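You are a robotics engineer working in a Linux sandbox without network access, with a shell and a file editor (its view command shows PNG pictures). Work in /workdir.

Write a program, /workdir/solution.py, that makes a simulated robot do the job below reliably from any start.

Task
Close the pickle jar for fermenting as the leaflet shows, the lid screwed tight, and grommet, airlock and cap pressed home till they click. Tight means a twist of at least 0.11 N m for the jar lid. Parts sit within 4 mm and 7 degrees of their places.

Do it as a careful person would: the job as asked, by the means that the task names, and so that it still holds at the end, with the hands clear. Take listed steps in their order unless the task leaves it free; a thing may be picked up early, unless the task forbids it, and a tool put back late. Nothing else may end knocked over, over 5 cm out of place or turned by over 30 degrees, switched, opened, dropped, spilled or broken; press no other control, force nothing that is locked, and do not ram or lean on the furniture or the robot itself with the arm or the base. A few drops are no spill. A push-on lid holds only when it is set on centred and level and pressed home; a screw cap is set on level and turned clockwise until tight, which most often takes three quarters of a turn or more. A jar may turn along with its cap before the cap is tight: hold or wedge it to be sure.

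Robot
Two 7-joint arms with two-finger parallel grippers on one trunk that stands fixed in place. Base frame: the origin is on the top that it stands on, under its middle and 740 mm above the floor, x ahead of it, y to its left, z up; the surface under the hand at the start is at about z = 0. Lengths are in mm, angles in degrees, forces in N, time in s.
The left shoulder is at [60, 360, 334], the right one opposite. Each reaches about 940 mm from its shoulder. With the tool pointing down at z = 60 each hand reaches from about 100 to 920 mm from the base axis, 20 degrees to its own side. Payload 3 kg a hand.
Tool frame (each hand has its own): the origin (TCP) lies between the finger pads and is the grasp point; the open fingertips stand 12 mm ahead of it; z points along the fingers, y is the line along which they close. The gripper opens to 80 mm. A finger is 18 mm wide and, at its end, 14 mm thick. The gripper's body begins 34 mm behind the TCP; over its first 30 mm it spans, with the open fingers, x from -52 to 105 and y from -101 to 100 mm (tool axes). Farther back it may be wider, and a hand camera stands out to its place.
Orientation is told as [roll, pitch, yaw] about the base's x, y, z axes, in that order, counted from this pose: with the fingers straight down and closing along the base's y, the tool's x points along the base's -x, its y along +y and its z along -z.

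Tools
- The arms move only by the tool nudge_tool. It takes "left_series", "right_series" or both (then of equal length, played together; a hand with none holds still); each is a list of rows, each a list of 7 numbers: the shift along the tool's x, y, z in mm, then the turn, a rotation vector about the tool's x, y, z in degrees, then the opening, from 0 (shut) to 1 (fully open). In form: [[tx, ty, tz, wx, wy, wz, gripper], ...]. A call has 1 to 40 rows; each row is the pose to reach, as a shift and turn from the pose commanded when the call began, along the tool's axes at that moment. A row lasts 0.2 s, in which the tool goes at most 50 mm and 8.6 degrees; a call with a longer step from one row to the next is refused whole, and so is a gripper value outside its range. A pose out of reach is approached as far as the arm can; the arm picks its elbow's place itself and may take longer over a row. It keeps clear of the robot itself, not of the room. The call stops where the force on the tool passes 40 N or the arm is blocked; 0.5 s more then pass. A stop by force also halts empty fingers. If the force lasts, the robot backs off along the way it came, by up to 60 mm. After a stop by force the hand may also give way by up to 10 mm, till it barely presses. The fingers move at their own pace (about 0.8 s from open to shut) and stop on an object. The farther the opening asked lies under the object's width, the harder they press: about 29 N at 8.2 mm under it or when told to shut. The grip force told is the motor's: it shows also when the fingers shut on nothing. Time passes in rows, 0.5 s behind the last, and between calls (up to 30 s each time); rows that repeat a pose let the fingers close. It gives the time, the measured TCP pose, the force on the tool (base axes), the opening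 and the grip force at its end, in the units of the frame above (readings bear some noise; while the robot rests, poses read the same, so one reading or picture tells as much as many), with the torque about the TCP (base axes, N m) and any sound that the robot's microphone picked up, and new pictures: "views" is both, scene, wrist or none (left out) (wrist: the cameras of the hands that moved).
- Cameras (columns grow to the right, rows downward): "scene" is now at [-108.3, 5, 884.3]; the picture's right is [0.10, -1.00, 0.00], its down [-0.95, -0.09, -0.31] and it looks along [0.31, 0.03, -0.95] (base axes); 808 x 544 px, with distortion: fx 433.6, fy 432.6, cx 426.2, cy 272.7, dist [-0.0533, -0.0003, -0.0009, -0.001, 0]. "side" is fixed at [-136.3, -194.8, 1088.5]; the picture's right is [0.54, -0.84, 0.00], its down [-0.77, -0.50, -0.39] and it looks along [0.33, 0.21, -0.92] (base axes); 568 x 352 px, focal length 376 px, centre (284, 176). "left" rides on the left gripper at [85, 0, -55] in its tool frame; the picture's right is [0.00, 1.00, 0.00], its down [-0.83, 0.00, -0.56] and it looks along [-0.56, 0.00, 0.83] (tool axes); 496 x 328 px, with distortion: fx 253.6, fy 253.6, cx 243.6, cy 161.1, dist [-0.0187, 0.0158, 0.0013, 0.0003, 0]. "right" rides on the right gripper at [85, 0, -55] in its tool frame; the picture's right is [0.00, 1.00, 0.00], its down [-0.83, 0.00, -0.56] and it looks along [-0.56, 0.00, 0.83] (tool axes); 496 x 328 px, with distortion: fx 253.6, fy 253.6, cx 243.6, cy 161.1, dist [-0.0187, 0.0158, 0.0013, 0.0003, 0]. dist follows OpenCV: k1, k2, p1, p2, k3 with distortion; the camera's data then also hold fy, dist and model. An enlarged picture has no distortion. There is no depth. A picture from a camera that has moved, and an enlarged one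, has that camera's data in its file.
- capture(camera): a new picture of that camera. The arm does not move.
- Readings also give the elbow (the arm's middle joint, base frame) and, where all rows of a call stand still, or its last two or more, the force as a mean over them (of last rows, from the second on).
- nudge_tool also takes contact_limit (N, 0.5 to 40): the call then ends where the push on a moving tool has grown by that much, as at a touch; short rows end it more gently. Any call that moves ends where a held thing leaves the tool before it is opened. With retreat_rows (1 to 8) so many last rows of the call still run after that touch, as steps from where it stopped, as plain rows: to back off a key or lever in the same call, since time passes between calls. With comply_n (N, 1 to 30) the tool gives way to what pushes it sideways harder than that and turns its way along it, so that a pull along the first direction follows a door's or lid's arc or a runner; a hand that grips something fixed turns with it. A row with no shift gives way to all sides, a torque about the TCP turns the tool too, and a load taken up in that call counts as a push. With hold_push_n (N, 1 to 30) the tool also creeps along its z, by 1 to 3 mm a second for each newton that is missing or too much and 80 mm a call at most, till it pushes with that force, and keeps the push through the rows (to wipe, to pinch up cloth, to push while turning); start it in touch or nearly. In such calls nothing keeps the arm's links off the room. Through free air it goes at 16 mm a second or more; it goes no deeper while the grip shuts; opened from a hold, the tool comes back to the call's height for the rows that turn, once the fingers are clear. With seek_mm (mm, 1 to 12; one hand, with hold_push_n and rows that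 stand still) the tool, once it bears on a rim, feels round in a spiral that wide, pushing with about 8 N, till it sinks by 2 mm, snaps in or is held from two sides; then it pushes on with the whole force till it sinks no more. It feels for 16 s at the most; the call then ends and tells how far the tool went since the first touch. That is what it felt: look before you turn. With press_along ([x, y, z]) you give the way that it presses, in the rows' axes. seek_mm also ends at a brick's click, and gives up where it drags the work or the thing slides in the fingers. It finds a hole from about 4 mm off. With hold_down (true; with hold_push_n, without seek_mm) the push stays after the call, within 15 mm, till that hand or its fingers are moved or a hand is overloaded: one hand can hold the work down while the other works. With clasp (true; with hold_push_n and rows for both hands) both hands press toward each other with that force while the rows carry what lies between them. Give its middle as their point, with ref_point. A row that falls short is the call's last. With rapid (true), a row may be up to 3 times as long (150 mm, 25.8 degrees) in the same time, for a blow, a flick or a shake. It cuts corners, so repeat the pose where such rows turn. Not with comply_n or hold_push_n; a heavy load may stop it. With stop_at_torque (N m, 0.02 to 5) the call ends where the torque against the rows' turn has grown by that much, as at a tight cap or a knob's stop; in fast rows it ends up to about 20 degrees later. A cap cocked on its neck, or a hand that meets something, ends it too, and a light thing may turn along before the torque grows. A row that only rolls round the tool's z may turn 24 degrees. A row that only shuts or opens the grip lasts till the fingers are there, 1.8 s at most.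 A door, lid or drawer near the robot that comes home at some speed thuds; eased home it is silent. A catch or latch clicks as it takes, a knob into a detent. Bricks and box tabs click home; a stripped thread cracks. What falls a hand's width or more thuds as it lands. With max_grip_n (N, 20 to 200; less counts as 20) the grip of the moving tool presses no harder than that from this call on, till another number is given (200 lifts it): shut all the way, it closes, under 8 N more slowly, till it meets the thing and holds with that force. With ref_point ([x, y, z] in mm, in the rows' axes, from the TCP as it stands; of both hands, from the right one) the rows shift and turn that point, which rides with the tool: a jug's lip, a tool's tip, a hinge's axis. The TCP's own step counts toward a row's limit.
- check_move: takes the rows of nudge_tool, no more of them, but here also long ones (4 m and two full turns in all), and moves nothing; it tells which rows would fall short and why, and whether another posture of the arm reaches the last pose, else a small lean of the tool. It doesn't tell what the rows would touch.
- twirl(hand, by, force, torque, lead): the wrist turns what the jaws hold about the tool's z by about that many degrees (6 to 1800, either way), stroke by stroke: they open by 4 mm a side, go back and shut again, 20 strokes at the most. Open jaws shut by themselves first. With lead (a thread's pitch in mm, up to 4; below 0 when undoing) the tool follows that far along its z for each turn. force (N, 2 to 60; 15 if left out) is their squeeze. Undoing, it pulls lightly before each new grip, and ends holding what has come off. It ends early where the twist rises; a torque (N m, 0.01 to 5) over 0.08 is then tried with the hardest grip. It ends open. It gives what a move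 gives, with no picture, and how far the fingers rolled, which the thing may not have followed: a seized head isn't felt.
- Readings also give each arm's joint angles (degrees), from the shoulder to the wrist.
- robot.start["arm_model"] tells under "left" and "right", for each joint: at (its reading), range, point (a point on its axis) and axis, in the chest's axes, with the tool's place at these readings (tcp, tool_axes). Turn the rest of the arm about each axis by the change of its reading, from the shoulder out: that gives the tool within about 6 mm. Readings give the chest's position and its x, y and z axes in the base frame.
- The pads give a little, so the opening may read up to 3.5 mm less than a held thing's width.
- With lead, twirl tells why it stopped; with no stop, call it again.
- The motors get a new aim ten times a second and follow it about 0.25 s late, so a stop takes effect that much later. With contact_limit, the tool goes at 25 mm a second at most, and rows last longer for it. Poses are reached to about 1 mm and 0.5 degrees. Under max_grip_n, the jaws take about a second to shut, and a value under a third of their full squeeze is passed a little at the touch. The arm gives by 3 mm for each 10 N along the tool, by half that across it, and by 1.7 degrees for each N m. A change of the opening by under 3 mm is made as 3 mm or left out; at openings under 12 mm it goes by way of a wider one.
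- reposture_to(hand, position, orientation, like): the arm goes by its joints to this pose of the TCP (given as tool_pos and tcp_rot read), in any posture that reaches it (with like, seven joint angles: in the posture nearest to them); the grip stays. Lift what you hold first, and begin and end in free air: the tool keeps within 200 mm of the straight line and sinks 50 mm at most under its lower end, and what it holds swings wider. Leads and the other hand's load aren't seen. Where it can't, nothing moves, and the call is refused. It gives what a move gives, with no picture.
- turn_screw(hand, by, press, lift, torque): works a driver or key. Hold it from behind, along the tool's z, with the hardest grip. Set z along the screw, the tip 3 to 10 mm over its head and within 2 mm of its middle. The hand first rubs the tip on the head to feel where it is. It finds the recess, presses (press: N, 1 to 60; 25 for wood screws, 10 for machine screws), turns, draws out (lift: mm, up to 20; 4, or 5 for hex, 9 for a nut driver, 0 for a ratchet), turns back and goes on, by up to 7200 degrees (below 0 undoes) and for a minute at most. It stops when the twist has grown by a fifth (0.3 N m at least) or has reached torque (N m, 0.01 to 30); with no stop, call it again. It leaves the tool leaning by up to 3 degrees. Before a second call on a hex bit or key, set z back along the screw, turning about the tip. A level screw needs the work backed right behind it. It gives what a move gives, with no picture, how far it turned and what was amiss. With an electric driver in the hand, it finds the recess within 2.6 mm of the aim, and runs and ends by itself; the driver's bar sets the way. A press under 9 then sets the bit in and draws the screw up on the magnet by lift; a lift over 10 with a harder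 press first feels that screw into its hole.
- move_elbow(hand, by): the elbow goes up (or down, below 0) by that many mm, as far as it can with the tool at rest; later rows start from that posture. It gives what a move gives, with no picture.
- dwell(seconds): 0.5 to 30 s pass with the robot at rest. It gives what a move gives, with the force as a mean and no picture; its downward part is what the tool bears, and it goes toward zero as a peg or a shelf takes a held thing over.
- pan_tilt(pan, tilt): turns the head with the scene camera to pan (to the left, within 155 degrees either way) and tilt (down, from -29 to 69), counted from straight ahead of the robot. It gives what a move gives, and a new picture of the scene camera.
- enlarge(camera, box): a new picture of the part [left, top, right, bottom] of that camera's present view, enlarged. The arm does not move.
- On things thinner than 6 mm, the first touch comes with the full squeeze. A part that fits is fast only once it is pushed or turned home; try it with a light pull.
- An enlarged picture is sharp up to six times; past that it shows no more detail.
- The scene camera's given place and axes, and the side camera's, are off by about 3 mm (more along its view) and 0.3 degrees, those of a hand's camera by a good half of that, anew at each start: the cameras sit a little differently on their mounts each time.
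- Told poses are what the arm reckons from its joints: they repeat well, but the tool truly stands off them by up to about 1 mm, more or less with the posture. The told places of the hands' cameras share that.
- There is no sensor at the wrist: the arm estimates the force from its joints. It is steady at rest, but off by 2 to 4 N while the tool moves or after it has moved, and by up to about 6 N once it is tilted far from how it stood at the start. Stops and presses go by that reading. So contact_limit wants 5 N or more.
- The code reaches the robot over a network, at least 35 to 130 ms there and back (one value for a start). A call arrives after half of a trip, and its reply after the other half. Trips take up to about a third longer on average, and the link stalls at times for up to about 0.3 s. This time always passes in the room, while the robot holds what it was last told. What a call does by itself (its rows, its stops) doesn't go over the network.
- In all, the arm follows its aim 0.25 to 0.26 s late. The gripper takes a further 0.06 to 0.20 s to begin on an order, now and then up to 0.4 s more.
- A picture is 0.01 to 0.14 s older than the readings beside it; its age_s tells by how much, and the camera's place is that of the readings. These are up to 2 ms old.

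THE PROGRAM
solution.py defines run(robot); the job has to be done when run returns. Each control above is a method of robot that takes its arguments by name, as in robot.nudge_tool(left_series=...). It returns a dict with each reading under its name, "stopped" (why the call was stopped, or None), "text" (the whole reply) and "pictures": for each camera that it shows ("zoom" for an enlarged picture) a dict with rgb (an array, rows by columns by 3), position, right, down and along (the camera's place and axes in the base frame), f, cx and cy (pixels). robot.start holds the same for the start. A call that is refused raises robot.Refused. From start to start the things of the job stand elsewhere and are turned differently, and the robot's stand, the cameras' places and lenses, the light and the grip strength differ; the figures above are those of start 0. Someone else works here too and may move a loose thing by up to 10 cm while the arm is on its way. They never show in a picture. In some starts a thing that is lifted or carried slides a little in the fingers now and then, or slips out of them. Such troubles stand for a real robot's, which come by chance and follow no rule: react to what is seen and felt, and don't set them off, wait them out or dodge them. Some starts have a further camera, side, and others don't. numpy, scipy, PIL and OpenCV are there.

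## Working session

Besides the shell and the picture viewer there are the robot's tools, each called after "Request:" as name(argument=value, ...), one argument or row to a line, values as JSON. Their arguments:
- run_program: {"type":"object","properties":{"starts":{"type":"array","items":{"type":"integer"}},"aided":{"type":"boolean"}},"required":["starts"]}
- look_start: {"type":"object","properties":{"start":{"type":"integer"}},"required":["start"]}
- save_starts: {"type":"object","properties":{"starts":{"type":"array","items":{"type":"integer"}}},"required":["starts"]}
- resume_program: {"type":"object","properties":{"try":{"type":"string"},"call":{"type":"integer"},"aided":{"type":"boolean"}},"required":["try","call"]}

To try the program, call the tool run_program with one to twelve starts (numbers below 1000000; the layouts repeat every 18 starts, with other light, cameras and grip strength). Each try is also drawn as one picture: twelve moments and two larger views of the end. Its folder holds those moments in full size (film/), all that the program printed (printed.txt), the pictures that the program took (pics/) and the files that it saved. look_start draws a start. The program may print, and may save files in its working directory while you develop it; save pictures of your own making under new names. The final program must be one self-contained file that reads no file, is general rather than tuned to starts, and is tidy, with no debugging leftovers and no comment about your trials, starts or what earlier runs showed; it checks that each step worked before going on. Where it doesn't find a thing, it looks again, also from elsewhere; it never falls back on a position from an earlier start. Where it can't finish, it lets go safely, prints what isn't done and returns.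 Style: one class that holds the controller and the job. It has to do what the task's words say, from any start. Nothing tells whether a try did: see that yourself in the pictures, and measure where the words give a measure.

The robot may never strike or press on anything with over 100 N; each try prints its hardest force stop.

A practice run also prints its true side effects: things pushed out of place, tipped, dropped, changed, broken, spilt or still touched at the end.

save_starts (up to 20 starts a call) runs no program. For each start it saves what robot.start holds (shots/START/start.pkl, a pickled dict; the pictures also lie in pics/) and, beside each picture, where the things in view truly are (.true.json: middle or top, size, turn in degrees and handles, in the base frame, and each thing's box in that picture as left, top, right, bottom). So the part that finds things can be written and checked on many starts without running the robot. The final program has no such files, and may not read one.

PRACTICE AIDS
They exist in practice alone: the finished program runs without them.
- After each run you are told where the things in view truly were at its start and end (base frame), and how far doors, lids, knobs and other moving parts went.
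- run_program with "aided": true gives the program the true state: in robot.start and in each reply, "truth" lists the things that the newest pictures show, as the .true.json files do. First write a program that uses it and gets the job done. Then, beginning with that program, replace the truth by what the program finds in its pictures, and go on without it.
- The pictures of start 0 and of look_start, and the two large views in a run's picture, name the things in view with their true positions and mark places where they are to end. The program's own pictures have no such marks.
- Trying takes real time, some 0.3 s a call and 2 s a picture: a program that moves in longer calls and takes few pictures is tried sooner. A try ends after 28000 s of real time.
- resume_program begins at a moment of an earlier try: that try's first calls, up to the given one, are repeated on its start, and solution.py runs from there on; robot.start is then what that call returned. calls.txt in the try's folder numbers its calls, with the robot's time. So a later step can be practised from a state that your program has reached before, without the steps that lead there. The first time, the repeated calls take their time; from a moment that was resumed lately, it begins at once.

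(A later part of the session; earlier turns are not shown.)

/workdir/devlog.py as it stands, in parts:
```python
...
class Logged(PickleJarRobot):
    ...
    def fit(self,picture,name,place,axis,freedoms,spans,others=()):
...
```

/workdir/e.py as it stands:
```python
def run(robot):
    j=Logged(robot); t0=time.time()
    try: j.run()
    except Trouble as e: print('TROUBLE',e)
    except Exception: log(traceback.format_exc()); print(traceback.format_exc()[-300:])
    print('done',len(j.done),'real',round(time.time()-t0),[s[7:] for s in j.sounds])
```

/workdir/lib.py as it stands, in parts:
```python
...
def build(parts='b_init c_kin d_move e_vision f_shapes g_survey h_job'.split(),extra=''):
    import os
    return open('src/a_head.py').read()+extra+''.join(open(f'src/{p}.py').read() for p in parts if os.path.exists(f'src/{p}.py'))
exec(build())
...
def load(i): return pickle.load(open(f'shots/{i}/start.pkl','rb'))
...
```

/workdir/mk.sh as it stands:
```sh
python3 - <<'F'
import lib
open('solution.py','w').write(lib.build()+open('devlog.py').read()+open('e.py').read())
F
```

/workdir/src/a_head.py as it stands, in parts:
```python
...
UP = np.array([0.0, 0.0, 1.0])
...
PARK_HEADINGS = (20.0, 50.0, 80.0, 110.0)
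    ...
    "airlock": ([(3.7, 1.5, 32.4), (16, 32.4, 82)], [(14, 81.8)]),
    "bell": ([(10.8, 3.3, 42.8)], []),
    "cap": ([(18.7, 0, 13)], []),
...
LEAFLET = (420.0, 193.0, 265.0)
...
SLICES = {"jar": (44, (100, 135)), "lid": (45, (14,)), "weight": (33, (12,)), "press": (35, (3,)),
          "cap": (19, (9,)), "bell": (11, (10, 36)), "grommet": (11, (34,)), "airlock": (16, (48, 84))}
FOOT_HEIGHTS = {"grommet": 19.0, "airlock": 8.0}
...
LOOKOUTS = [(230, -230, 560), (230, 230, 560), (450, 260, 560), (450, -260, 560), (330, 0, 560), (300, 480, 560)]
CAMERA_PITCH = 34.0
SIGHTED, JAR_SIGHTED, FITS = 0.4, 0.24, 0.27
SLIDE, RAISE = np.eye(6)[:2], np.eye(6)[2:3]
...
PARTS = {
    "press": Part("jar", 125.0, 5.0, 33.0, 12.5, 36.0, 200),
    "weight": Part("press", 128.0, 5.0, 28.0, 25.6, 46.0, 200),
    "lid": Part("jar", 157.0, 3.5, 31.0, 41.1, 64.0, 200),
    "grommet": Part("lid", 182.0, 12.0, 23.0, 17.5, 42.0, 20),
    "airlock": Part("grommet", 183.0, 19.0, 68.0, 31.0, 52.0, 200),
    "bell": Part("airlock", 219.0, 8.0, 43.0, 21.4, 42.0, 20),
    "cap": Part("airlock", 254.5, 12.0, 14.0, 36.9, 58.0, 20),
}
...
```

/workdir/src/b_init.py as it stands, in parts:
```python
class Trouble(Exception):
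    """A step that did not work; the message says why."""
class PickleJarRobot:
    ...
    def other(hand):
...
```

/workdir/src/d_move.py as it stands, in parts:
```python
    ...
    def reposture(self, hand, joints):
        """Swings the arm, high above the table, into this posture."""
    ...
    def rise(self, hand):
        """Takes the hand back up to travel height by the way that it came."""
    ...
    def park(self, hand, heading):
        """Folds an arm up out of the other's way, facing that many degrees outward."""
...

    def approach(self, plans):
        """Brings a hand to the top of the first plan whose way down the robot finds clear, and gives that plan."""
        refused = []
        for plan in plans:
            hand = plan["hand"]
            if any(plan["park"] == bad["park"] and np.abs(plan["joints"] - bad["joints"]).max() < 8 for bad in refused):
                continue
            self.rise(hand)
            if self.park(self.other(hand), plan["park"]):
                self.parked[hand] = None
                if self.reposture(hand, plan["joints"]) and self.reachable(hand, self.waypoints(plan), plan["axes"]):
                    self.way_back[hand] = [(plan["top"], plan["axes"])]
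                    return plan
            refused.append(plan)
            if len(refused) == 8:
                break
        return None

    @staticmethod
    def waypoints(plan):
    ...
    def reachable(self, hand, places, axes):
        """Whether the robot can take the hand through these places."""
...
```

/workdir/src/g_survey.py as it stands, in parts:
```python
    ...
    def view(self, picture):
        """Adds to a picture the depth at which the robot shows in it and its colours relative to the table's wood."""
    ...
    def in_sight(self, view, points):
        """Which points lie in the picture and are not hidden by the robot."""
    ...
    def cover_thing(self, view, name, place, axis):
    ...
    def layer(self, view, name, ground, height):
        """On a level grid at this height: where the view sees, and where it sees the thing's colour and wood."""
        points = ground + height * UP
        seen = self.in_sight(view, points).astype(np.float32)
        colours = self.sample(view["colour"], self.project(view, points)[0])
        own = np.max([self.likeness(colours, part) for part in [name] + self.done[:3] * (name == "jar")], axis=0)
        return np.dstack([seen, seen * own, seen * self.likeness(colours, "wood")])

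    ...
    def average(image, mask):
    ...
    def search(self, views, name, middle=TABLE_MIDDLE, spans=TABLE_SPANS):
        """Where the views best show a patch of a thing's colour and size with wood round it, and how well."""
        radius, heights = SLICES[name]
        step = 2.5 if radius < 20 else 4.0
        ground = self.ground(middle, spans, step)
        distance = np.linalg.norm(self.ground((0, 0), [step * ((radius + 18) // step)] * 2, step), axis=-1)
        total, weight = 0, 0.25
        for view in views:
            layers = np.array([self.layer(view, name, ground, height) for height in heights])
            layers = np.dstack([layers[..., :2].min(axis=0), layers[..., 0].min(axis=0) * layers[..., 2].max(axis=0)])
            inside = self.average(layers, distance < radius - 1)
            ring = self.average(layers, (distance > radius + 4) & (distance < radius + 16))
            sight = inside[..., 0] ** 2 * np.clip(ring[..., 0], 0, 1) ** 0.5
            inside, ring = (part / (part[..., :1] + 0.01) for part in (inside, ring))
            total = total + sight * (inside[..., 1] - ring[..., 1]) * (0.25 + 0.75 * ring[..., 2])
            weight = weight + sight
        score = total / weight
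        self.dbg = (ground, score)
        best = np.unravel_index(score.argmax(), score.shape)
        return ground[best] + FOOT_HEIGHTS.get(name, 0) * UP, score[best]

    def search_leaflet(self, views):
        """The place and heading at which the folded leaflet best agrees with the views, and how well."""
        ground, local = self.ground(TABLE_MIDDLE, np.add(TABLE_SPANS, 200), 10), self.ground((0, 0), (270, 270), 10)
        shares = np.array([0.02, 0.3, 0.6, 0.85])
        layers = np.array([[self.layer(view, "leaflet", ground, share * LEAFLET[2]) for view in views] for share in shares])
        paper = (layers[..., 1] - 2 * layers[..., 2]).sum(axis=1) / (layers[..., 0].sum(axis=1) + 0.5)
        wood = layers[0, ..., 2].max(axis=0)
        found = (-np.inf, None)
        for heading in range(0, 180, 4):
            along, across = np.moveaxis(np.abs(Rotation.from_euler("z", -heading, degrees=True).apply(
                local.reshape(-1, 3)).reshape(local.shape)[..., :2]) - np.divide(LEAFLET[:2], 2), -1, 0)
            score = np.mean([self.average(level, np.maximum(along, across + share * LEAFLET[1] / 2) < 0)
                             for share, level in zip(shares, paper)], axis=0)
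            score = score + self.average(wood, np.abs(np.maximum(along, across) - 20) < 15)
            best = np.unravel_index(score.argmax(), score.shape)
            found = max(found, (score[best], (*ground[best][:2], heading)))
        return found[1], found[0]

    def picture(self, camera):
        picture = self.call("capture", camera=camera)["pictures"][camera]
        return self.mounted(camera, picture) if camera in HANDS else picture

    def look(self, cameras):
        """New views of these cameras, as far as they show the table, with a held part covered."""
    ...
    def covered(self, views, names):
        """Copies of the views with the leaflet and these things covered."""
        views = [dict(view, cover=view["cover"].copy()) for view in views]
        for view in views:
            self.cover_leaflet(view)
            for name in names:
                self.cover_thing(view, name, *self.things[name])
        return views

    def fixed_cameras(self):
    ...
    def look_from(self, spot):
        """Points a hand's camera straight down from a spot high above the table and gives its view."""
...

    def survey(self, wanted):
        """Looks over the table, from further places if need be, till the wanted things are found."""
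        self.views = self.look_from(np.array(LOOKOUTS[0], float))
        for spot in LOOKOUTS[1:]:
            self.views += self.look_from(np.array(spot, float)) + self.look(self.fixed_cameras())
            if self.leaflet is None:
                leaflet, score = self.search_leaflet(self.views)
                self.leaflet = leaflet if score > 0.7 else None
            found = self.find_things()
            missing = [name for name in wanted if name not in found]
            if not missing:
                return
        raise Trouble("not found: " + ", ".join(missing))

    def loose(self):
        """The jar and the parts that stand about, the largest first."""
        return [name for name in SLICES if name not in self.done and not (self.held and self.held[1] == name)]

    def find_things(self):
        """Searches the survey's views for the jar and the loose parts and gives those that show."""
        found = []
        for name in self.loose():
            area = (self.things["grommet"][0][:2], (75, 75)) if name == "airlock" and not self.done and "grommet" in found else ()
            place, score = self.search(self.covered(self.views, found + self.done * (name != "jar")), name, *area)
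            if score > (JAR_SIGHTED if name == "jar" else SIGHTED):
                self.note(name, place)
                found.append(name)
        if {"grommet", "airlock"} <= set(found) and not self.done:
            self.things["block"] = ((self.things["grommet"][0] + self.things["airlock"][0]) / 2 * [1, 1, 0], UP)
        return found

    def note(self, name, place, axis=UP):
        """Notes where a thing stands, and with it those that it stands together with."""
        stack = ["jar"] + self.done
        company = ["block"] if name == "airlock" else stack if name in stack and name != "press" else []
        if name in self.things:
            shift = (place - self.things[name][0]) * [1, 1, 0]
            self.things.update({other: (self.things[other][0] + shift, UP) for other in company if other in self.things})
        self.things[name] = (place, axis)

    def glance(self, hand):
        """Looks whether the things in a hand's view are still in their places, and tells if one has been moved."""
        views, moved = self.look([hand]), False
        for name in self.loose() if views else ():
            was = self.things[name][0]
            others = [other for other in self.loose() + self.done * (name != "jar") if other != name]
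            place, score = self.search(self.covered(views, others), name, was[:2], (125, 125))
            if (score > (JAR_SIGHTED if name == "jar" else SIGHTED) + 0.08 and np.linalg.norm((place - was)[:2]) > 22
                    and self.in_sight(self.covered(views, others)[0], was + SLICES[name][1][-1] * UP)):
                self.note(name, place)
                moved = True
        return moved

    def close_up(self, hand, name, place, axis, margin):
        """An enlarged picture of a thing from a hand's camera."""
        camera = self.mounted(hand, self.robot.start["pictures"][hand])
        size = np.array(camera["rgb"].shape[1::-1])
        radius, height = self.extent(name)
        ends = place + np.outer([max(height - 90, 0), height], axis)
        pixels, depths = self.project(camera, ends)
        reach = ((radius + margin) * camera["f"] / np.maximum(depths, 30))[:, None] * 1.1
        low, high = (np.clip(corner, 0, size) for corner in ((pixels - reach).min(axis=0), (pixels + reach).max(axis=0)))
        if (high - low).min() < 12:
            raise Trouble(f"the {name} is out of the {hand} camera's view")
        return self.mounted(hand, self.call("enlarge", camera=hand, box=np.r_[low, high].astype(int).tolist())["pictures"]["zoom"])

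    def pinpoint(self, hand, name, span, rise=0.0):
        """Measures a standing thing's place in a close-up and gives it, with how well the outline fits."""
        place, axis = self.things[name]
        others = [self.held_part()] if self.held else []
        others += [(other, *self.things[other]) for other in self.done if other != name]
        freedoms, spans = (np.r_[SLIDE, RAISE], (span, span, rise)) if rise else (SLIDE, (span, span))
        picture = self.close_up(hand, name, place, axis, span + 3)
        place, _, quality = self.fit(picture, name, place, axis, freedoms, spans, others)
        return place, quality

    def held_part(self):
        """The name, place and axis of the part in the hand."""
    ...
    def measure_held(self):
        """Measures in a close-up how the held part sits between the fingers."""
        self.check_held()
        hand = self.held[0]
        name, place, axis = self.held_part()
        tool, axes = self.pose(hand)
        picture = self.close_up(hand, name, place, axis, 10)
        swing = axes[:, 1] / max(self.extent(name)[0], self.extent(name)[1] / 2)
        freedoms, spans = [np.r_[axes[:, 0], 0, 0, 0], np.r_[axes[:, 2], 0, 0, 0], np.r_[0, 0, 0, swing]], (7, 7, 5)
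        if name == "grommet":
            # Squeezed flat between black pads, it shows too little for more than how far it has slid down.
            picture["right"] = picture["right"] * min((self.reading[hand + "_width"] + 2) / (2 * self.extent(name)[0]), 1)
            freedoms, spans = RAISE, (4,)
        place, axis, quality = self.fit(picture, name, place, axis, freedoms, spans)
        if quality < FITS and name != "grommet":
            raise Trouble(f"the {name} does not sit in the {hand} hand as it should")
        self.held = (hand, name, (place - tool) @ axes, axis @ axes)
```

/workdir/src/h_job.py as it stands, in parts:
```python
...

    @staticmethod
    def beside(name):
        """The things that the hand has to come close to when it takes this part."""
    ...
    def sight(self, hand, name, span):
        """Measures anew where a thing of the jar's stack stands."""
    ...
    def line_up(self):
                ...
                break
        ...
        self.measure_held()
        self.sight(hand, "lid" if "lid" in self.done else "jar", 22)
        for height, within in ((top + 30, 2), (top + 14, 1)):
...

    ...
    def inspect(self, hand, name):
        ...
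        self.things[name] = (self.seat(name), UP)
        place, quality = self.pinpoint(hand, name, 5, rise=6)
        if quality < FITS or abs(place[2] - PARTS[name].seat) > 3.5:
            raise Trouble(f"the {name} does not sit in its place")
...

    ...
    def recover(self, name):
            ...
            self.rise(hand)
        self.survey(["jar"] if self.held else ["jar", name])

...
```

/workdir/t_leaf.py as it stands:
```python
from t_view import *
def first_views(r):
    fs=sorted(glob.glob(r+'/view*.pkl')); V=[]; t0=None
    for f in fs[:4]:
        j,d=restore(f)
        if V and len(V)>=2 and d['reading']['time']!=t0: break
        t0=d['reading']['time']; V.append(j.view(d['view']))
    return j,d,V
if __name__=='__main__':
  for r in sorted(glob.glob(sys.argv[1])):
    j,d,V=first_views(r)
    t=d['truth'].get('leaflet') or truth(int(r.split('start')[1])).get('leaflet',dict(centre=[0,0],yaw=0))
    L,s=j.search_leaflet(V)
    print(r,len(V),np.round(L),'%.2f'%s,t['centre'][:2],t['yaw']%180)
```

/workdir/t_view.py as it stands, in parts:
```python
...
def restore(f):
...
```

```bash
cd /workdir && cp -r src src_018 && python3 - <<'F'
import re
def sub(f,a,b,n=1):
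    s=open('src/'+f).read(); assert s.count(a)>=1,(f,a); open('src/'+f,'w').write(s.replace(a,b))
sub('a_head.py','"bell": ([(10.8, 3.3, 42.8)], []),','"bell": ([(10.8, 2, 41.5)], [(9, 43)]),')
sub('a_head.py','182.0, 12.0, 23.0,','182.0, 12.0, 24.0,')
sub('a_head.py','"grommet", 183.0, 19.0','"grommet", 181.5, 20.0')
sub('a_head.py','"airlock", 219.0','"airlock", 217.5')
sub('a_head.py','"airlock", 254.5','"airlock", 252.5')
sub('a_head.py','SIGHTED, JAR_SIGHTED, FITS = 0.4, 0.24, 0.27','SIGHTED, JAR_SIGHTED, FITS, GLASS_FITS = 0.4, 0.24, 0.27, 0.18\nLEAFLET_RANGE = 560.0')
s=open('src/g_survey.py').read()
a=s.index('    def search_leaflet'); b=s.index('    def picture(')
s=s[:a]+'''    def search_leaflet(self, views):
        """The place and heading near the jar at which the views best show the folded leaflet with wood round it."""
        jar = self.search(views, "jar")[0]
        ground, local = self.ground(jar[:2], [LEAFLET_RANGE + 240] * 2, 10), self.ground((0, 0), (270, 270), 10)
        shares = np.array([0.02, 0.3, 0.6, 0.85])
        layers = np.array([[self.layer(view, "leaflet", ground, share * LEAFLET[2]) for view in views] for share in shares])
        paper = (layers @ [1, 1, -3]).sum(axis=1) / (layers[..., 0].sum(axis=1) + 0.5)
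        wood, near = layers[0, ..., 2].max(axis=0), np.linalg.norm(ground - jar, axis=-1) < LEAFLET_RANGE
        found = []
        for heading in range(0, 180, 4):
            along, across = np.moveaxis(np.abs(Rotation.from_euler("z", -heading, degrees=True).apply(
                local.reshape(-1, 3)).reshape(local.shape)[..., :2]) - np.divide(LEAFLET[:2], 2), -1, 0)
            score = np.mean([self.average(level, np.maximum(along, across + share * LEAFLET[1] / 2) < 0)
                             for share, level in zip(shares, paper)], axis=0)
            score = score * self.average(wood, np.abs(np.maximum(along, across) - 20) < 15) * near
            best = np.unravel_index(score.argmax(), score.shape)
            found.append((score[best], *ground[best][:2], heading))
        return max(found)[1:]

'''+s[b:]
a=s.index('    def survey('); b=s.index('    def note(')
s=s[:a]+'''    def survey(self, wanted):
        """Looks over the table, from further places if need be, till the wanted things are found."""
        first = self.leaflet is None
        self.views = self.look_from(np.array(LOOKOUTS[0], float))
        for spot in LOOKOUTS[1:]:
            self.views += self.look_from(np.array(spot, float)) + self.look(self.fixed_cameras())
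            if first:
                self.leaflet = self.search_leaflet(self.views)
            found = self.find_things()
            missing = [name for name in wanted if name not in found]
            if not missing:
                return
        raise Trouble("not found: " + ", ".join(missing))

    def vessel(self):
        """The thing by which the jar is best seen from above."""
        return "lid" if "lid" in self.done else "jar"

    def loose(self):
        """The jar and the parts that stand about, the largest first."""
        taken = ["jar", *self.done, self.held and self.held[1]]
        return [self.vessel()] + [name for name in SLICES if name not in taken]

    def spot(self, views, name, others, *area):
        """Where the views show a thing once the others are covered, or None."""
        stack = ["jar"] + self.done if name != self.vessel() else []
        place, score = self.search(self.covered(views, others + stack), name, *area)
        return place if score > (JAR_SIGHTED if name == "jar" else SIGHTED) + 0.08 * (len(views) == 1) else None

    def find_things(self):
        """Searches the survey's views for the jar and the loose parts and gives those that show."""
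        found = []
        for name in self.loose():
            area = (self.things["grommet"][0][:2], (75, 75)) if name == "airlock" and not self.done and "grommet" in found else ()
            place = self.spot(self.views, name, found, *area)
            if place is not None:
                self.note(name, place)
                found.append(name)
        if {"grommet", "airlock"} <= set(found) and not self.done:
            self.things["block"] = ((self.things["grommet"][0] + self.things["airlock"][0]) / 2 * [1, 1, 0], UP)
        return found

'''+s[b:]
a=s.index('    def glance('); b=s.index('    def close_up(')
s=s[:a]+'''    def glance(self, hand):
        """Looks whether the things in a hand's view are still in their places, and tells if one has been moved."""
        views, moved = self.look([hand]), False
        for name in self.loose() if views else ():
            was, others = self.things[name][0], [other for other in self.loose() if other != name]
            place = self.spot(views, name, others, was[:2], (125, 125))
            top = was + (SLICES[name][1][-1] - FOOT_HEIGHTS.get(name, 0)) * UP
            if (place is not None and np.linalg.norm((place - was)[:2]) > (28 if name == "jar" else 20)
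                    and self.in_sight(self.covered(views, others)[0], top)):
                self.note(name, place)
                moved = True
        return moved

'''+s[b:]
open('src/g_survey.py','w').write(s)
sub('g_survey.py','''        ground = self.ground(middle, spans, step)
        distance''','''        ground = self.ground(middle, spans, step) + (PARTS[name].seat if name in self.done else 0) * UP
        distance''')
sub('g_survey.py','for part in [name] + self.done[:3] * (name == "jar")]','for part in [name] + self.done * (name == "jar")]')
sub('g_survey.py','''            for name in names:
                self.cover_thing(view, name, *self.things[name])''','''            for name in self.things.keys() & names:
                self.cover_thing(view, name, *self.things[name])''')
sub('g_survey.py','''        others += [(other, *self.things[other]) for other in self.done if other != name]
''','''        # Of a bell in the airlock the top still shows, through the cup's mouth.
        others += [(other, self.things[other][0] - 8 * (name == "bell") * UP, UP) for other in self.done if other != name]
''')
sub('g_survey.py','if quality < FITS and name != "grommet":','if quality < (GLASS_FITS if name == "airlock" else FITS) and name != "grommet":')
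sub('h_job.py','self.sight(hand, "lid" if "lid" in self.done else "jar", 22)','self.sight(hand, self.vessel(), 30)')
sub('h_job.py','self.survey(["jar"] if self.held else ["jar", name])','self.survey([self.vessel()] + [name] * (not self.held))')
s=open('src/d_move.py').read()
a=s.index('    def approach('); b=s.index('    @staticmethod\n    def waypoints')
s=s[:a]+'''    def approach(self, plans):
        """Brings a hand to the top of the first plan whose way down the robot finds clear, and gives that plan."""
        distinct = []
        for plan in plans:
            if len(distinct) < 8 and not any(plan["park"] == known["park"]
                                             and np.abs(plan["joints"] - known["joints"]).max() < 8 for known in distinct):
                distinct.append(plan)
        for detour in (False, True):
            for plan in distinct[:4] if detour else distinct:
                hand = plan["hand"]
                self.rise(hand)
                if self.park(self.other(hand), plan["park"]) and (not detour or self.park(hand, PARK_HEADINGS[0])):
                    self.parked[hand] = None
                    if self.reposture(hand, plan["joints"]) and self.reachable(hand, self.waypoints(plan), plan["axes"]):
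                        self.way_back[hand] = [(plan["top"], plan["axes"])]
                        return plan
        return None

'''+s[b:]
open('src/d_move.py','w').write(s)
F
sed -i 's/L,s=j.search_leaflet(V)/j.things={}; L=j.search_leaflet(V); s=0/' t_leaf.py; python3 t_leaf.py 'runs/018_*'
cat > t_rec.py <<'F'
from t_view import *
# coarse search of the closed jar and bell inspection on saved data
for r in ('5','7','9','0','3'):
    fs=sorted(glob.glob('runs/018_start%s/view*.pkl'%r)); out=[]
    for f in fs:
        j,d=restore(f)
        if 'lid' not in j.done: continue
        v=j.view(d['view'])
        if v is None: continue
        if j.held: j.cover_thing(v,*j.held_part())
        p,s=j.search(j.covered([v],[]),'lid',j.things['lid'][0][:2],(125,125))
        out.append('%.2f/%d'%(s,np.linalg.norm(p[:2]-d['truth']['lid']['centre'][:2])))
    print(r,' '.join(out[:32]))
    f=sorted(glob.glob('runs/018_start%s/fit*_bell.pkl'%r)); f=[x for x in f if pickle.load(open(x,'rb'))['out'][2]==0][0]
    d=pickle.load(open(f,'rb')); pl=d['place'].copy(); pl[2]=217.5
    o=j.fit(d['picture'],'bell',pl,UP,d['freedoms'],d['spans'],[(n,p-8*UP,a) for n,p,a in d['others']])
    print('   bell',o[0].round(1),'%.2f'%o[2],d['truth']['bell']['centre'])
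F
python3 t_rec.py
```

```text
runs/018_start0 4 [442. 296.  84.] 0.00 [444.0, 295.0] 83.0
runs/018_start1 4 [418. 318.  88.] 0.00 [421.0, 316.0] 87.0
runs/018_start10 4 [468. 212.  80.] 0.00 [468.0, 224.0] 75.0
runs/018_start17 4 [518. 240.  88.] 0.00 [504.0, 241.0] 84.0
runs/018_start2 4 [436. 314.  80.] 0.00 [432.0, 312.0] 80.0
runs/018_start3 4 [426. 284.  88.] 0.00 [424.0, 283.0] 88.0
runs/018_start4 4 [486. 268.  92.] 0.00 [514.0, 272.0] 90.0
runs/018_start5 4 [-222. -464.   88.] 0.00 [0, 0] 0
runs/018_start6 4 [486. 328.  80.] 0.00 [491.0, 339.0] 81.0
runs/018_start7 4 [428. 404.  84.] 0.00 [422.0, 408.0] 84.0
runs/018_start8 4 [158. -12.  92.] 0.00 [158.0, -10.0] 91.0
runs/018_start9 4 [466. 288. 100.] 0.00 [458.0, 284.0] 104.0
5 0.19/98 0.00/179 0.07/25 0.24/75 0.00/179 0.49/2 0.00/146 0.00/177 0.07/42 0.24/19 0.00/177 0.45/2 0.57/2 0.16/42 0.35/7 0.34/100 0.45/2 0.27/16 0.00/178 0.40/6 0.20/24 0.00/178 0.41/7 0.49/3 0.18/37 0.32/7 0.32/99 0.02/143 0.31/4 0.30/101 0.10/97 0.32/4
   bell [ 117.6 -167.9  221.6] 0.63 [117.0, -170.0, 239.0]
7 0.52/3 0.00/177 0.61/0 0.01/113 0.00/177 0.58/2 0.00/177 0.32/3 0.42/2 0.00/177 0.49/3 0.45/1 0.54/6 0.40/9 0.13/29 0.40/6 0.40/9 0.13/29 0.32/6 0.40/9 0.12/29 0.51/2 0.39/12 0.13/29 0.03/100 0.38/9 0.14/29 0.46/5 0.54/2 0.40/9 0.13/29 0.40/6
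   bell [226.7  30.1 218. ] 0.67 [227.0, 30.0, 239.0]
9 0.57/3 0.00/176 0.61/1 0.47/6 0.00/176 0.56/1 0.03/130 0.00/176 0.51/3 0.46/5 0.49/2 0.34/2 0.56/1 0.28/19 0.33/4 0.56/2 0.27/18 0.33/4 0.56/2 0.51/2 0.33/4 0.56/2 0.01/130 0.33/4 0.56/2 0.46/2 0.48/4 0.33/4 0.56/2 0.27/23 0.33/4 0.56/2
   bell [194.    5.9 219.5] 0.57 [193.0, 7.0, 239.0]
0 0.42/1 0.00/176 0.62/1 0.04/141 0.00/176 0.57/3 0.00/114 0.00/177 0.46/2 0.46/5 0.46/2 0.53/2 0.53/1 0.04/61 0.53/1 0.52/1 0.03/56 0.53/1 0.52/1 0.51/3 0.53/1 0.53/1 0.00/116 0.53/1 0.53/1 0.48/5 0.46/3 0.53/1 0.53/1 0.05/61 0.53/1 0.52/1
   bell [159.3  -5.5 217.4] 0.66 [160.0, -6.0, 239.0]
3 0.43/5 0.00/181 0.62/0 0.01/138 0.00/177 0.52/4 0.26/11 0.00/176 0.48/1 0.42/2 0.45/6 0.43/4 0.34/4 0.01/97 0.43/1 0.54/3 0.01/109 0.43/5 0.54/3 0.43/7 0.43/5 0.55/3 0.03/72 0.43/1 0.54/3 0.41/4 0.45/5 0.43/1 0.54/3 0.01/96 0.43/1 0.54/3
   bell [142.9  53.5 216.8] 0.61 [142.0, 54.0, 239.0]
```

```bash
cd /workdir && python3 - <<'F'
def sub(f,a,b,n=1):
    s=open('src/'+f).read(); assert s.count(a)>=1,(f,a); open('src/'+f,'w').write(s.replace(a,b))
sub('g_survey.py','(JAR_SIGHTED if name == "jar" else SIGHTED) + 0.08','(JAR_SIGHTED if name == self.vessel() else SIGHTED) + 0.08')
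sub('g_survey.py','(28 if name == "jar" else 20)','(28 if name == self.vessel() else 20)')
sub('h_job.py','''        place, quality = self.pinpoint(hand, name, 5, rise=6)
        if quality < FITS or abs(place[2] - PARTS[name].seat) > 3.5:''','''        place, quality = self.pinpoint(hand, name, 5, rise=7)
        if quality < FITS or abs(place[2] - PARTS[name].seat) > 5:''')
F
sh mk.sh && python3 -c "import solution"
```

```text
(no output)
```

Request:
run_program(
  starts=[19,20,22,24,26,28,29,30,31,32,33,34],
  aided=true,
)

```text
start 19: the program ran to its end; ended at 667 s after 468 calls; force stops 0; side effects: none; picture: runs/019_start19/film.png
truly, at the start (base frame, mm): pickle jar middle [165.0, 52.0, 85.0], turned -113.0 degrees; pickle press middle [210.0, 209.0, 20.0], turned -86.0 degrees; stoneware weight middle [129.0, -106.0, 15.0], turned -120.0 degrees; airlock bell middle [162.0, 293.0, 22.0], turned -100.0 degrees; jar lid middle [52.0, 213.0, 17.0], turned -62.0 degrees; rubber grommet middle [250.0, -158.0, 29.0], turned -97.0 degrees; airlock middle [242.0, -219.0, 49.0], turned -97.0 degrees; dust cap middle [57.0, -234.0, 7.0], turned -118.0 degrees; leaflet middle [421.0, 316.0, 133.0], turned -93.0 degrees
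truly, at the end (base frame, mm): pickle jar middle [165.0, 53.0, 85.0], turned -112.0 degrees; pickle press middle [166.0, 52.0, 145.0], turned -85.0 degrees; stoneware weight middle [166.0, 52.0, 142.0], turned -109.0 degrees; airlock bell middle [165.0, 50.0, 239.0], turned -135.0 degrees; jar lid middle [165.0, 53.0, 174.0], turned 135.0 degrees; rubber grommet middle [165.0, 52.0, 192.0], turned 27.0 degrees; airlock middle [165.0, 52.0, 222.0], turned -87.0 degrees; dust cap middle [165.0, 52.0, 260.0], turned -16.0 degrees
done 7 real 2159 ['snap', 'snap', 'snap']

start 20: the program ran to its end; ended at 627 s after 443 calls; force stops 0; side effects: none; picture: runs/019_start20/film.png
truly, at the start (base frame, mm): pickle jar middle [173.0, 55.0, 85.0], turned -116.0 degrees; pickle press middle [230.0, 177.0, 20.0], turned -90.0 degrees; stoneware weight middle [138.0, -184.0, 15.0], turned -95.0 degrees; airlock bell middle [166.0, 321.0, 22.0], turned -81.0 degrees; jar lid middle [24.0, 122.0, 17.0], turned -64.0 degrees; rubber grommet middle [342.0, -94.0, 29.0], turned -62.0 degrees; airlock middle [371.0, -149.0, 49.0], turned -62.0 degrees; dust cap middle [-5.0, -168.0, 7.0], turned -54.0 degrees; leaflet middle [432.0, 312.0, 133.0], turned -100.0 degrees
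truly, at the end (base frame, mm): pickle jar middle [173.0, 58.0, 85.0], turned -120.0 degrees; pickle press middle [170.0, 58.0, 145.0], turned 7.0 degrees; stoneware weight middle [170.0, 58.0, 142.0], turned -99.0 degrees; airlock bell middle [173.0, 58.0, 239.0], turned -91.0 degrees; jar lid middle [173.0, 58.0, 174.0], turned -12.0 degrees; rubber grommet middle [173.0, 58.0, 192.0], turned -24.0 degrees; airlock middle [173.0, 58.0, 222.0], turned -21.0 degrees; dust cap middle [173.0, 58.0, 260.0], turned -173.0 degrees
done 7 real 2015 ['snap', 'snap', 'snap']

start 22: the program ran to its end; ended at 633 s after 391 calls; force stops 0; side effects: pickles cap is still touched; picture: runs/019_start22/film.png
truly, at the start (base frame, mm): pickle jar middle [190.0, -10.0, 85.0], turned -107.0 degrees; pickle press middle [307.0, 155.0, 20.0], turned -114.0 degrees; stoneware weight middle [140.0, -182.0, 15.0], turned -111.0 degrees; airlock bell middle [44.0, 239.0, 22.0], turned -106.0 degrees; jar lid middle [75.0, 144.0, 17.0], turned -110.0 degrees; rubber grommet middle [268.0, -192.0, 29.0], turned -94.0 degrees; airlock middle [263.0, -254.0, 49.0], turned -94.0 degrees; dust cap middle [152.0, -273.0, 7.0], turned -68.0 degrees; leaflet middle [514.0, 272.0, 133.0], turned -90.0 degrees; parts block middle [265.0, -224.0, 14.0], turned -94.0 degrees
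truly, at the end (base frame, mm): pickle jar middle [189.0, -8.0, 85.0], turned -113.0 degrees; pickle press middle [191.0, -7.0, 145.0], turned -134.0 degrees; airlock bell middle [188.0, -9.0, 239.0], turned -66.0 degrees; jar lid middle [189.0, -8.0, 174.0], turned 30.0 degrees; rubber grommet middle [189.0, -8.0, 192.0], turned 33.0 degrees; airlock middle [189.0, -8.0, 222.0], turned -75.0 degrees; dust cap middle [260.0, 230.0, 455.0], turned 69.0 degrees
TROUBLE there is no free spot for the cap
done 6 real 2101 ['snap', 'snap']

start 24: the program ran to its end; ended at 685 s after 455 calls; force stops 0; side effects: none; picture: runs/019_start24/film.png
truly, at the start (base frame, mm): pickle jar middle [196.0, 41.0, 85.0], turned -111.0 degrees; pickle press middle [138.0, 211.0, 20.0], turned -122.0 degrees; stoneware weight middle [68.0, -139.0, 15.0], turned -80.0 degrees; airlock bell middle [292.0, 226.0, 22.0], turned -107.0 degrees; jar lid middle [8.0, 204.0, 17.0], turned -87.0 degrees; rubber grommet middle [217.0, -109.0, 29.0], turned -76.0 degrees; airlock middle [232.0, -170.0, 49.0], turned -76.0 degrees; dust cap middle [101.0, -222.0, 7.0], turned -89.0 degrees; leaflet middle [491.0, 338.0, 133.0], turned -99.0 degrees; parts block middle [225.0, -140.0, 14.0], turned -76.0 degrees
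truly, at the end (base frame, mm): pickle jar middle [194.0, 45.0, 85.0], turned -118.0 degrees; pickle press middle [194.0, 48.0, 145.0], turned -150.0 degrees; stoneware weight middle [195.0, 48.0, 142.0], turned -102.0 degrees; airlock bell middle [195.0, 43.0, 239.0], turned 5.0 degrees; jar lid middle [194.0, 45.0, 174.0], turned 137.0 degrees; rubber grommet middle [194.0, 45.0, 192.0], turned 39.0 degrees; airlock middle [194.0, 45.0, 222.0], turned -60.0 degrees; dust cap middle [194.0, 45.0, 260.0], turned 144.0 degrees; parts block middle [224.0, -141.0, 14.0], turned -76.0 degrees
done 7 real 2134 ['snap', 'snap', 'snap, pop', 'snap']

start 26: the program ran to its end; ended at 594 s after 401 calls; force stops 0; side effects: none; picture: runs/019_start26/film.png
truly, at the start (base frame, mm): pickle jar middle [404.0, 225.0, 85.0], turned 100.0 degrees; pickle press middle [382.0, 39.0, 20.0], turned 88.0 degrees; stoneware weight middle [401.0, 432.0, 15.0], turned 60.0 degrees; airlock bell middle [452.0, -109.0, 22.0], turned 61.0 degrees; jar lid middle [515.0, 97.0, 17.0], turned 85.0 degrees; rubber grommet middle [264.0, 328.0, 29.0], turned 111.0 degrees; airlock middle [242.0, 386.0, 49.0], turned 111.0 degrees; dust cap middle [342.0, 568.0, 7.0], turned 58.0 degrees; parts block middle [252.0, 358.0, 14.0], turned 111.0 degrees
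truly, at the end (base frame, mm): pickle jar middle [405.0, 226.0, 85.0], turned 98.0 degrees; pickle press middle [404.0, 227.0, 145.0], turned 62.0 degrees; stoneware weight middle [404.0, 227.0, 142.0], turned 28.0 degrees; airlock bell middle [404.0, 226.0, 239.0], turned 86.0 degrees; jar lid middle [405.0, 226.0, 174.0], turned -75.0 degrees; rubber grommet middle [405.0, 226.0, 192.0], turned 67.0 degrees; airlock middle [405.0, 226.0, 222.0], turned 76.0 degrees; dust cap middle [342.0, 568.0, 7.0], turned 58.0 degrees
TROUBLE not found: bell
done 5 real 1800 ['snap', 'snap']

start 28: the program ran to its end; ended at 597 s after 403 calls; force stops 0; side effects: none; picture: runs/019_start28/film.png
truly, at the start (base frame, mm): pickle jar middle [148.0, -10.0, 85.0], turned -89.0 degrees; pickle press middle [227.0, 234.0, 20.0], turned -82.0 degrees; stoneware weight middle [86.0, -176.0, 15.0], turned -125.0 degrees; airlock bell middle [213.0, 316.0, 22.0], turned -130.0 degrees; jar lid middle [57.0, 216.0, 17.0], turned -89.0 degrees; rubber grommet middle [339.0, -97.0, 29.0], turned -102.0 degrees; airlock middle [326.0, -158.0, 49.0], turned -102.0 degrees; dust cap middle [223.0, -166.0, 7.0], turned -90.0 degrees; leaflet middle [468.0, 224.0, 133.0], turned -105.0 degrees; parts block middle [333.0, -129.0, 14.0], turned -102.0 degrees
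truly, at the end (base frame, mm): pickle jar middle [147.0, -5.0, 85.0], turned -100.0 degrees; pickle press middle [147.0, -5.0, 145.0], turned -103.0 degrees; stoneware weight middle [147.0, -5.0, 142.0], turned -116.0 degrees; airlock bell middle [146.0, -4.0, 239.0], turned -3.0 degrees; jar lid middle [147.0, -5.0, 174.0], turned -171.0 degrees; rubber grommet middle [147.0, -5.0, 192.0], turned -25.0 degrees; airlock middle [147.0, -5.0, 222.0], turned -112.0 degrees; dust cap middle [147.0, -5.0, 260.0], turned -120.0 degrees; parts block middle [333.0, -129.0, 14.0], turned -102.0 degrees
done 7 real 1902 ['snap', 'snap', 'snap, pop', 'snap']

start 29: the program ran to its end; ended at 626 s after 461 calls; force stops 0; side effects: pickles cap is still touched; picture: runs/019_start29/film.png
truly, at the start (base frame, mm): pickle jar middle [139.0, 13.0, 85.0], turned -110.0 degrees; pickle press middle [263.0, 139.0, 20.0], turned -118.0 degrees; stoneware weight middle [192.0, -204.0, 15.0], turned -88.0 degrees; airlock bell middle [286.0, 302.0, 22.0], turned -109.0 degrees; jar lid middle [98.0, 205.0, 17.0], turned -85.0 degrees; rubber grommet middle [331.0, -79.0, 29.0], turned -77.0 degrees; airlock middle [345.0, -139.0, 49.0], turned -77.0 degrees; dust cap middle [115.0, -172.0, 7.0], turned -106.0 degrees; leaflet middle [521.0, 239.0, 133.0], turned -92.0 degrees; parts block middle [338.0, -110.0, 14.0], turned -77.0 degrees
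truly, at the end (base frame, mm): pickle jar middle [139.0, 15.0, 85.0], turned -115.0 degrees; airlock bell middle [139.0, 16.0, 239.0], turned -129.0 degrees; jar lid middle [139.0, 15.0, 174.0], turned 80.0 degrees; rubber grommet middle [139.0, 15.0, 192.0], turned -96.0 degrees; airlock middle [139.0, 15.0, 222.0], turned -38.0 degrees; dust cap middle [140.0, 15.0, 270.0], turned -130.0 degrees; parts block middle [338.0, -110.0, 14.0], turned -77.0 degrees
TROUBLE the cap stops 12 mm above its place
done 6 real 2098 ['snap', 'snap', 'thud']

start 30: the program ran to its end; ended at 728 s after 504 calls; force stops 0; side effects: none; picture: runs/019_start30/film.png
truly, at the start (base frame, mm): pickle jar middle [178.0, 8.0, 85.0], turned -101.0 degrees; pickle press middle [217.0, 175.0, 20.0], turned -65.0 degrees; stoneware weight middle [39.0, -119.0, 15.0], turned -75.0 degrees; airlock bell middle [182.0, 270.0, 22.0], turned -71.0 degrees; jar lid middle [74.0, 191.0, 17.0], turned -86.0 degrees; rubber grommet middle [314.0, -41.0, 29.0], turned -106.0 degrees; airlock middle [298.0, -100.0, 49.0], turned -106.0 degrees; dust cap middle [148.0, -215.0, 7.0], turned -109.0 degrees; leaflet middle [445.0, 269.0, 133.0], turned -100.0 degrees; parts block middle [306.0, -72.0, 14.0], turned -106.0 degrees
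truly, at the end (base frame, mm): pickle jar middle [176.0, 11.0, 85.0], turned -108.0 degrees; pickle press middle [177.0, 13.0, 145.0], turned -72.0 degrees; stoneware weight middle [177.0, 12.0, 142.0], turned -63.0 degrees; jar lid middle [176.0, 11.0, 174.0], turned 114.0 degrees; rubber grommet middle [176.0, 11.0, 192.0], turned -96.0 degrees; airlock middle [176.0, 11.0, 222.0], turned -75.0 degrees; dust cap middle [176.0, 11.0, 260.0], turned -100.0 degrees; leaflet middle [445.0, 269.0, 133.0], turned -100.0 degrees
TROUBLE not found: cap
done 6 real 2344 ['snap', 'snap', 'pop', 'snap', 'snap, pop']

start 31: the program ran to its end; ended at 723 s after 500 calls; force stops 0; side effects: none; picture: runs/019_start31/film.png
truly, at the start (base frame, mm): pickle jar middle [193.0, 16.0, 85.0], turned -104.0 degrees; pickle press middle [282.0, 162.0, 20.0], turned -89.0 degrees; stoneware weight middle [129.0, -160.0, 15.0], turned -74.0 degrees; airlock bell middle [254.0, 242.0, 22.0], turned -85.0 degrees; jar lid middle [77.0, 210.0, 17.0], turned -124.0 degrees; rubber grommet middle [274.0, -169.0, 29.0], turned -121.0 degrees; airlock middle [243.0, -223.0, 49.0], turned -121.0 degrees; dust cap middle [230.0, -331.0, 7.0], turned -94.0 degrees; leaflet middle [487.0, 284.0, 133.0], turned -89.0 degrees
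truly, at the end (base frame, mm): pickle jar middle [190.0, 19.0, 85.0], turned -109.0 degrees; pickle press middle [188.0, 22.0, 145.0], turned -84.0 degrees; stoneware weight middle [188.0, 22.0, 142.0], turned -50.0 degrees; jar lid middle [190.0, 19.0, 174.0], turned 55.0 degrees; rubber grommet middle [190.0, 19.0, 192.0], turned 25.0 degrees; airlock middle [190.0, 19.0, 222.0], turned -108.0 degrees; dust cap middle [190.0, 19.0, 260.0], turned -146.0 degrees
TROUBLE not found: cap
done 6 real 2264 ['snap', 'snap', 'snap, pop']

start 32: the program ran to its end; ended at 954 s after 642 calls; force stops 0; side effects: none; picture: runs/019_start32/film.png
truly, at the start (base frame, mm): pickle jar middle [162.0, 33.0, 85.0], turned -85.0 degrees; pickle press middle [163.0, 199.0, 20.0], turned -97.0 degrees; stoneware weight middle [42.0, -109.0, 15.0], turned -121.0 degrees; airlock bell middle [237.0, 248.0, 22.0], turned -126.0 degrees; jar lid middle [12.0, 223.0, 17.0], turned -87.0 degrees; rubber grommet middle [204.0, -136.0, 29.0], turned -81.0 degrees; airlock middle [214.0, -198.0, 49.0], turned -81.0 degrees; dust cap middle [95.0, -209.0, 7.0], turned -107.0 degrees; leaflet middle [399.0, 167.0, 133.0], turned -97.0 degrees
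truly, at the end (base frame, mm): pickle jar middle [160.0, 37.0, 85.0], turned -93.0 degrees; pickle press middle [162.0, 38.0, 145.0], turned -79.0 degrees; stoneware weight middle [162.0, 37.0, 142.0], turned -144.0 degrees; jar lid middle [160.0, 37.0, 174.0], turned 163.0 degrees; rubber grommet middle [161.0, 37.0, 192.0], turned 25.0 degrees; airlock middle [161.0, 37.0, 222.0], turned -80.0 degrees; dust cap middle [161.0, 37.0, 260.0], turned 164.0 degrees
TROUBLE not found: cap
done 6 real 2996 ['snap', 'snap', 'snap', 'pop']

start 33: the program ran to its end; ended at 484 s after 335 calls; force stops 0; side effects: none; picture: runs/019_start33/film.png
truly, at the start (base frame, mm): pickle jar middle [150.0, -20.0, 85.0], turned -84.0 degrees; pickle press middle [189.0, 96.0, 20.0], turned -96.0 degrees; stoneware weight middle [146.0, -186.0, 15.0], turned -116.0 degrees; airlock bell middle [186.0, 188.0, 22.0], turned -64.0 degrees; jar lid middle [67.0, 167.0, 17.0], turned -101.0 degrees; rubber grommet middle [268.0, -69.0, 29.0], turned -97.0 degrees; airlock middle [260.0, -130.0, 49.0], turned -97.0 degrees; dust cap middle [33.0, -178.0, 7.0], turned -97.0 degrees; leaflet middle [421.0, 373.0, 133.0], turned -103.0 degrees
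truly, at the end (base frame, mm): pickle jar middle [146.0, -14.0, 85.0], turned -92.0 degrees; pickle press middle [148.0, -10.0, 145.0], turned 155.0 degrees; stoneware weight middle [148.0, -10.0, 142.0], turned -124.0 degrees; airlock bell middle [148.0, -13.0, 239.0], turned -62.0 degrees; jar lid middle [146.0, -14.0, 174.0], turned 58.0 degrees; rubber grommet middle [147.0, -14.0, 192.0], turned -96.0 degrees; airlock middle [147.0, -14.0, 222.0], turned -117.0 degrees; dust cap middle [147.0, -14.0, 260.0], turned -97.0 degrees; parts block middle [264.0, -100.0, 14.0], turned -97.0 degrees
done 7 real 1562 ['snap', 'snap', 'snap', 'pop', 'snap']

start 34: the program ran to its end; ended at 649 s after 400 calls; force stops 0; side effects: pickles cap is still touched; picture: runs/019_start34/film.png
truly, at the start (base frame, mm): pickle jar middle [157.0, 11.0, 85.0], turned -79.0 degrees; pickle press middle [193.0, 223.0, 20.0], turned -92.0 degrees; stoneware weight middle [85.0, -154.0, 15.0], turned -75.0 degrees; airlock bell middle [250.0, 321.0, 22.0], turned -67.0 degrees; jar lid middle [44.0, 195.0, 17.0], turned -97.0 degrees; rubber grommet middle [189.0, -163.0, 29.0], turned -96.0 degrees; airlock middle [182.0, -224.0, 49.0], turned -96.0 degrees; dust cap middle [202.0, -308.0, 7.0], turned -52.0 degrees; leaflet middle [402.0, 399.0, 133.0], turned -83.0 degrees
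truly, at the end (base frame, mm): pickle jar middle [152.0, 14.0, 85.0], turned -88.0 degrees; pickle press middle [152.0, 16.0, 145.0], turned -101.0 degrees; airlock bell middle [153.0, 15.0, 239.0], turned -56.0 degrees; jar lid middle [152.0, 14.0, 174.0], turned 84.0 degrees; rubber grommet middle [152.0, 14.0, 192.0], turned 24.0 degrees; airlock middle [152.0, 14.0, 222.0], turned -97.0 degrees; dust cap middle [262.0, 228.0, 457.0], turned 110.0 degrees; leaflet middle [402.0, 399.0, 133.0], turned -83.0 degrees
TROUBLE there is no free spot for the cap
done 6 real 2195 ['snap', 'snap']
```

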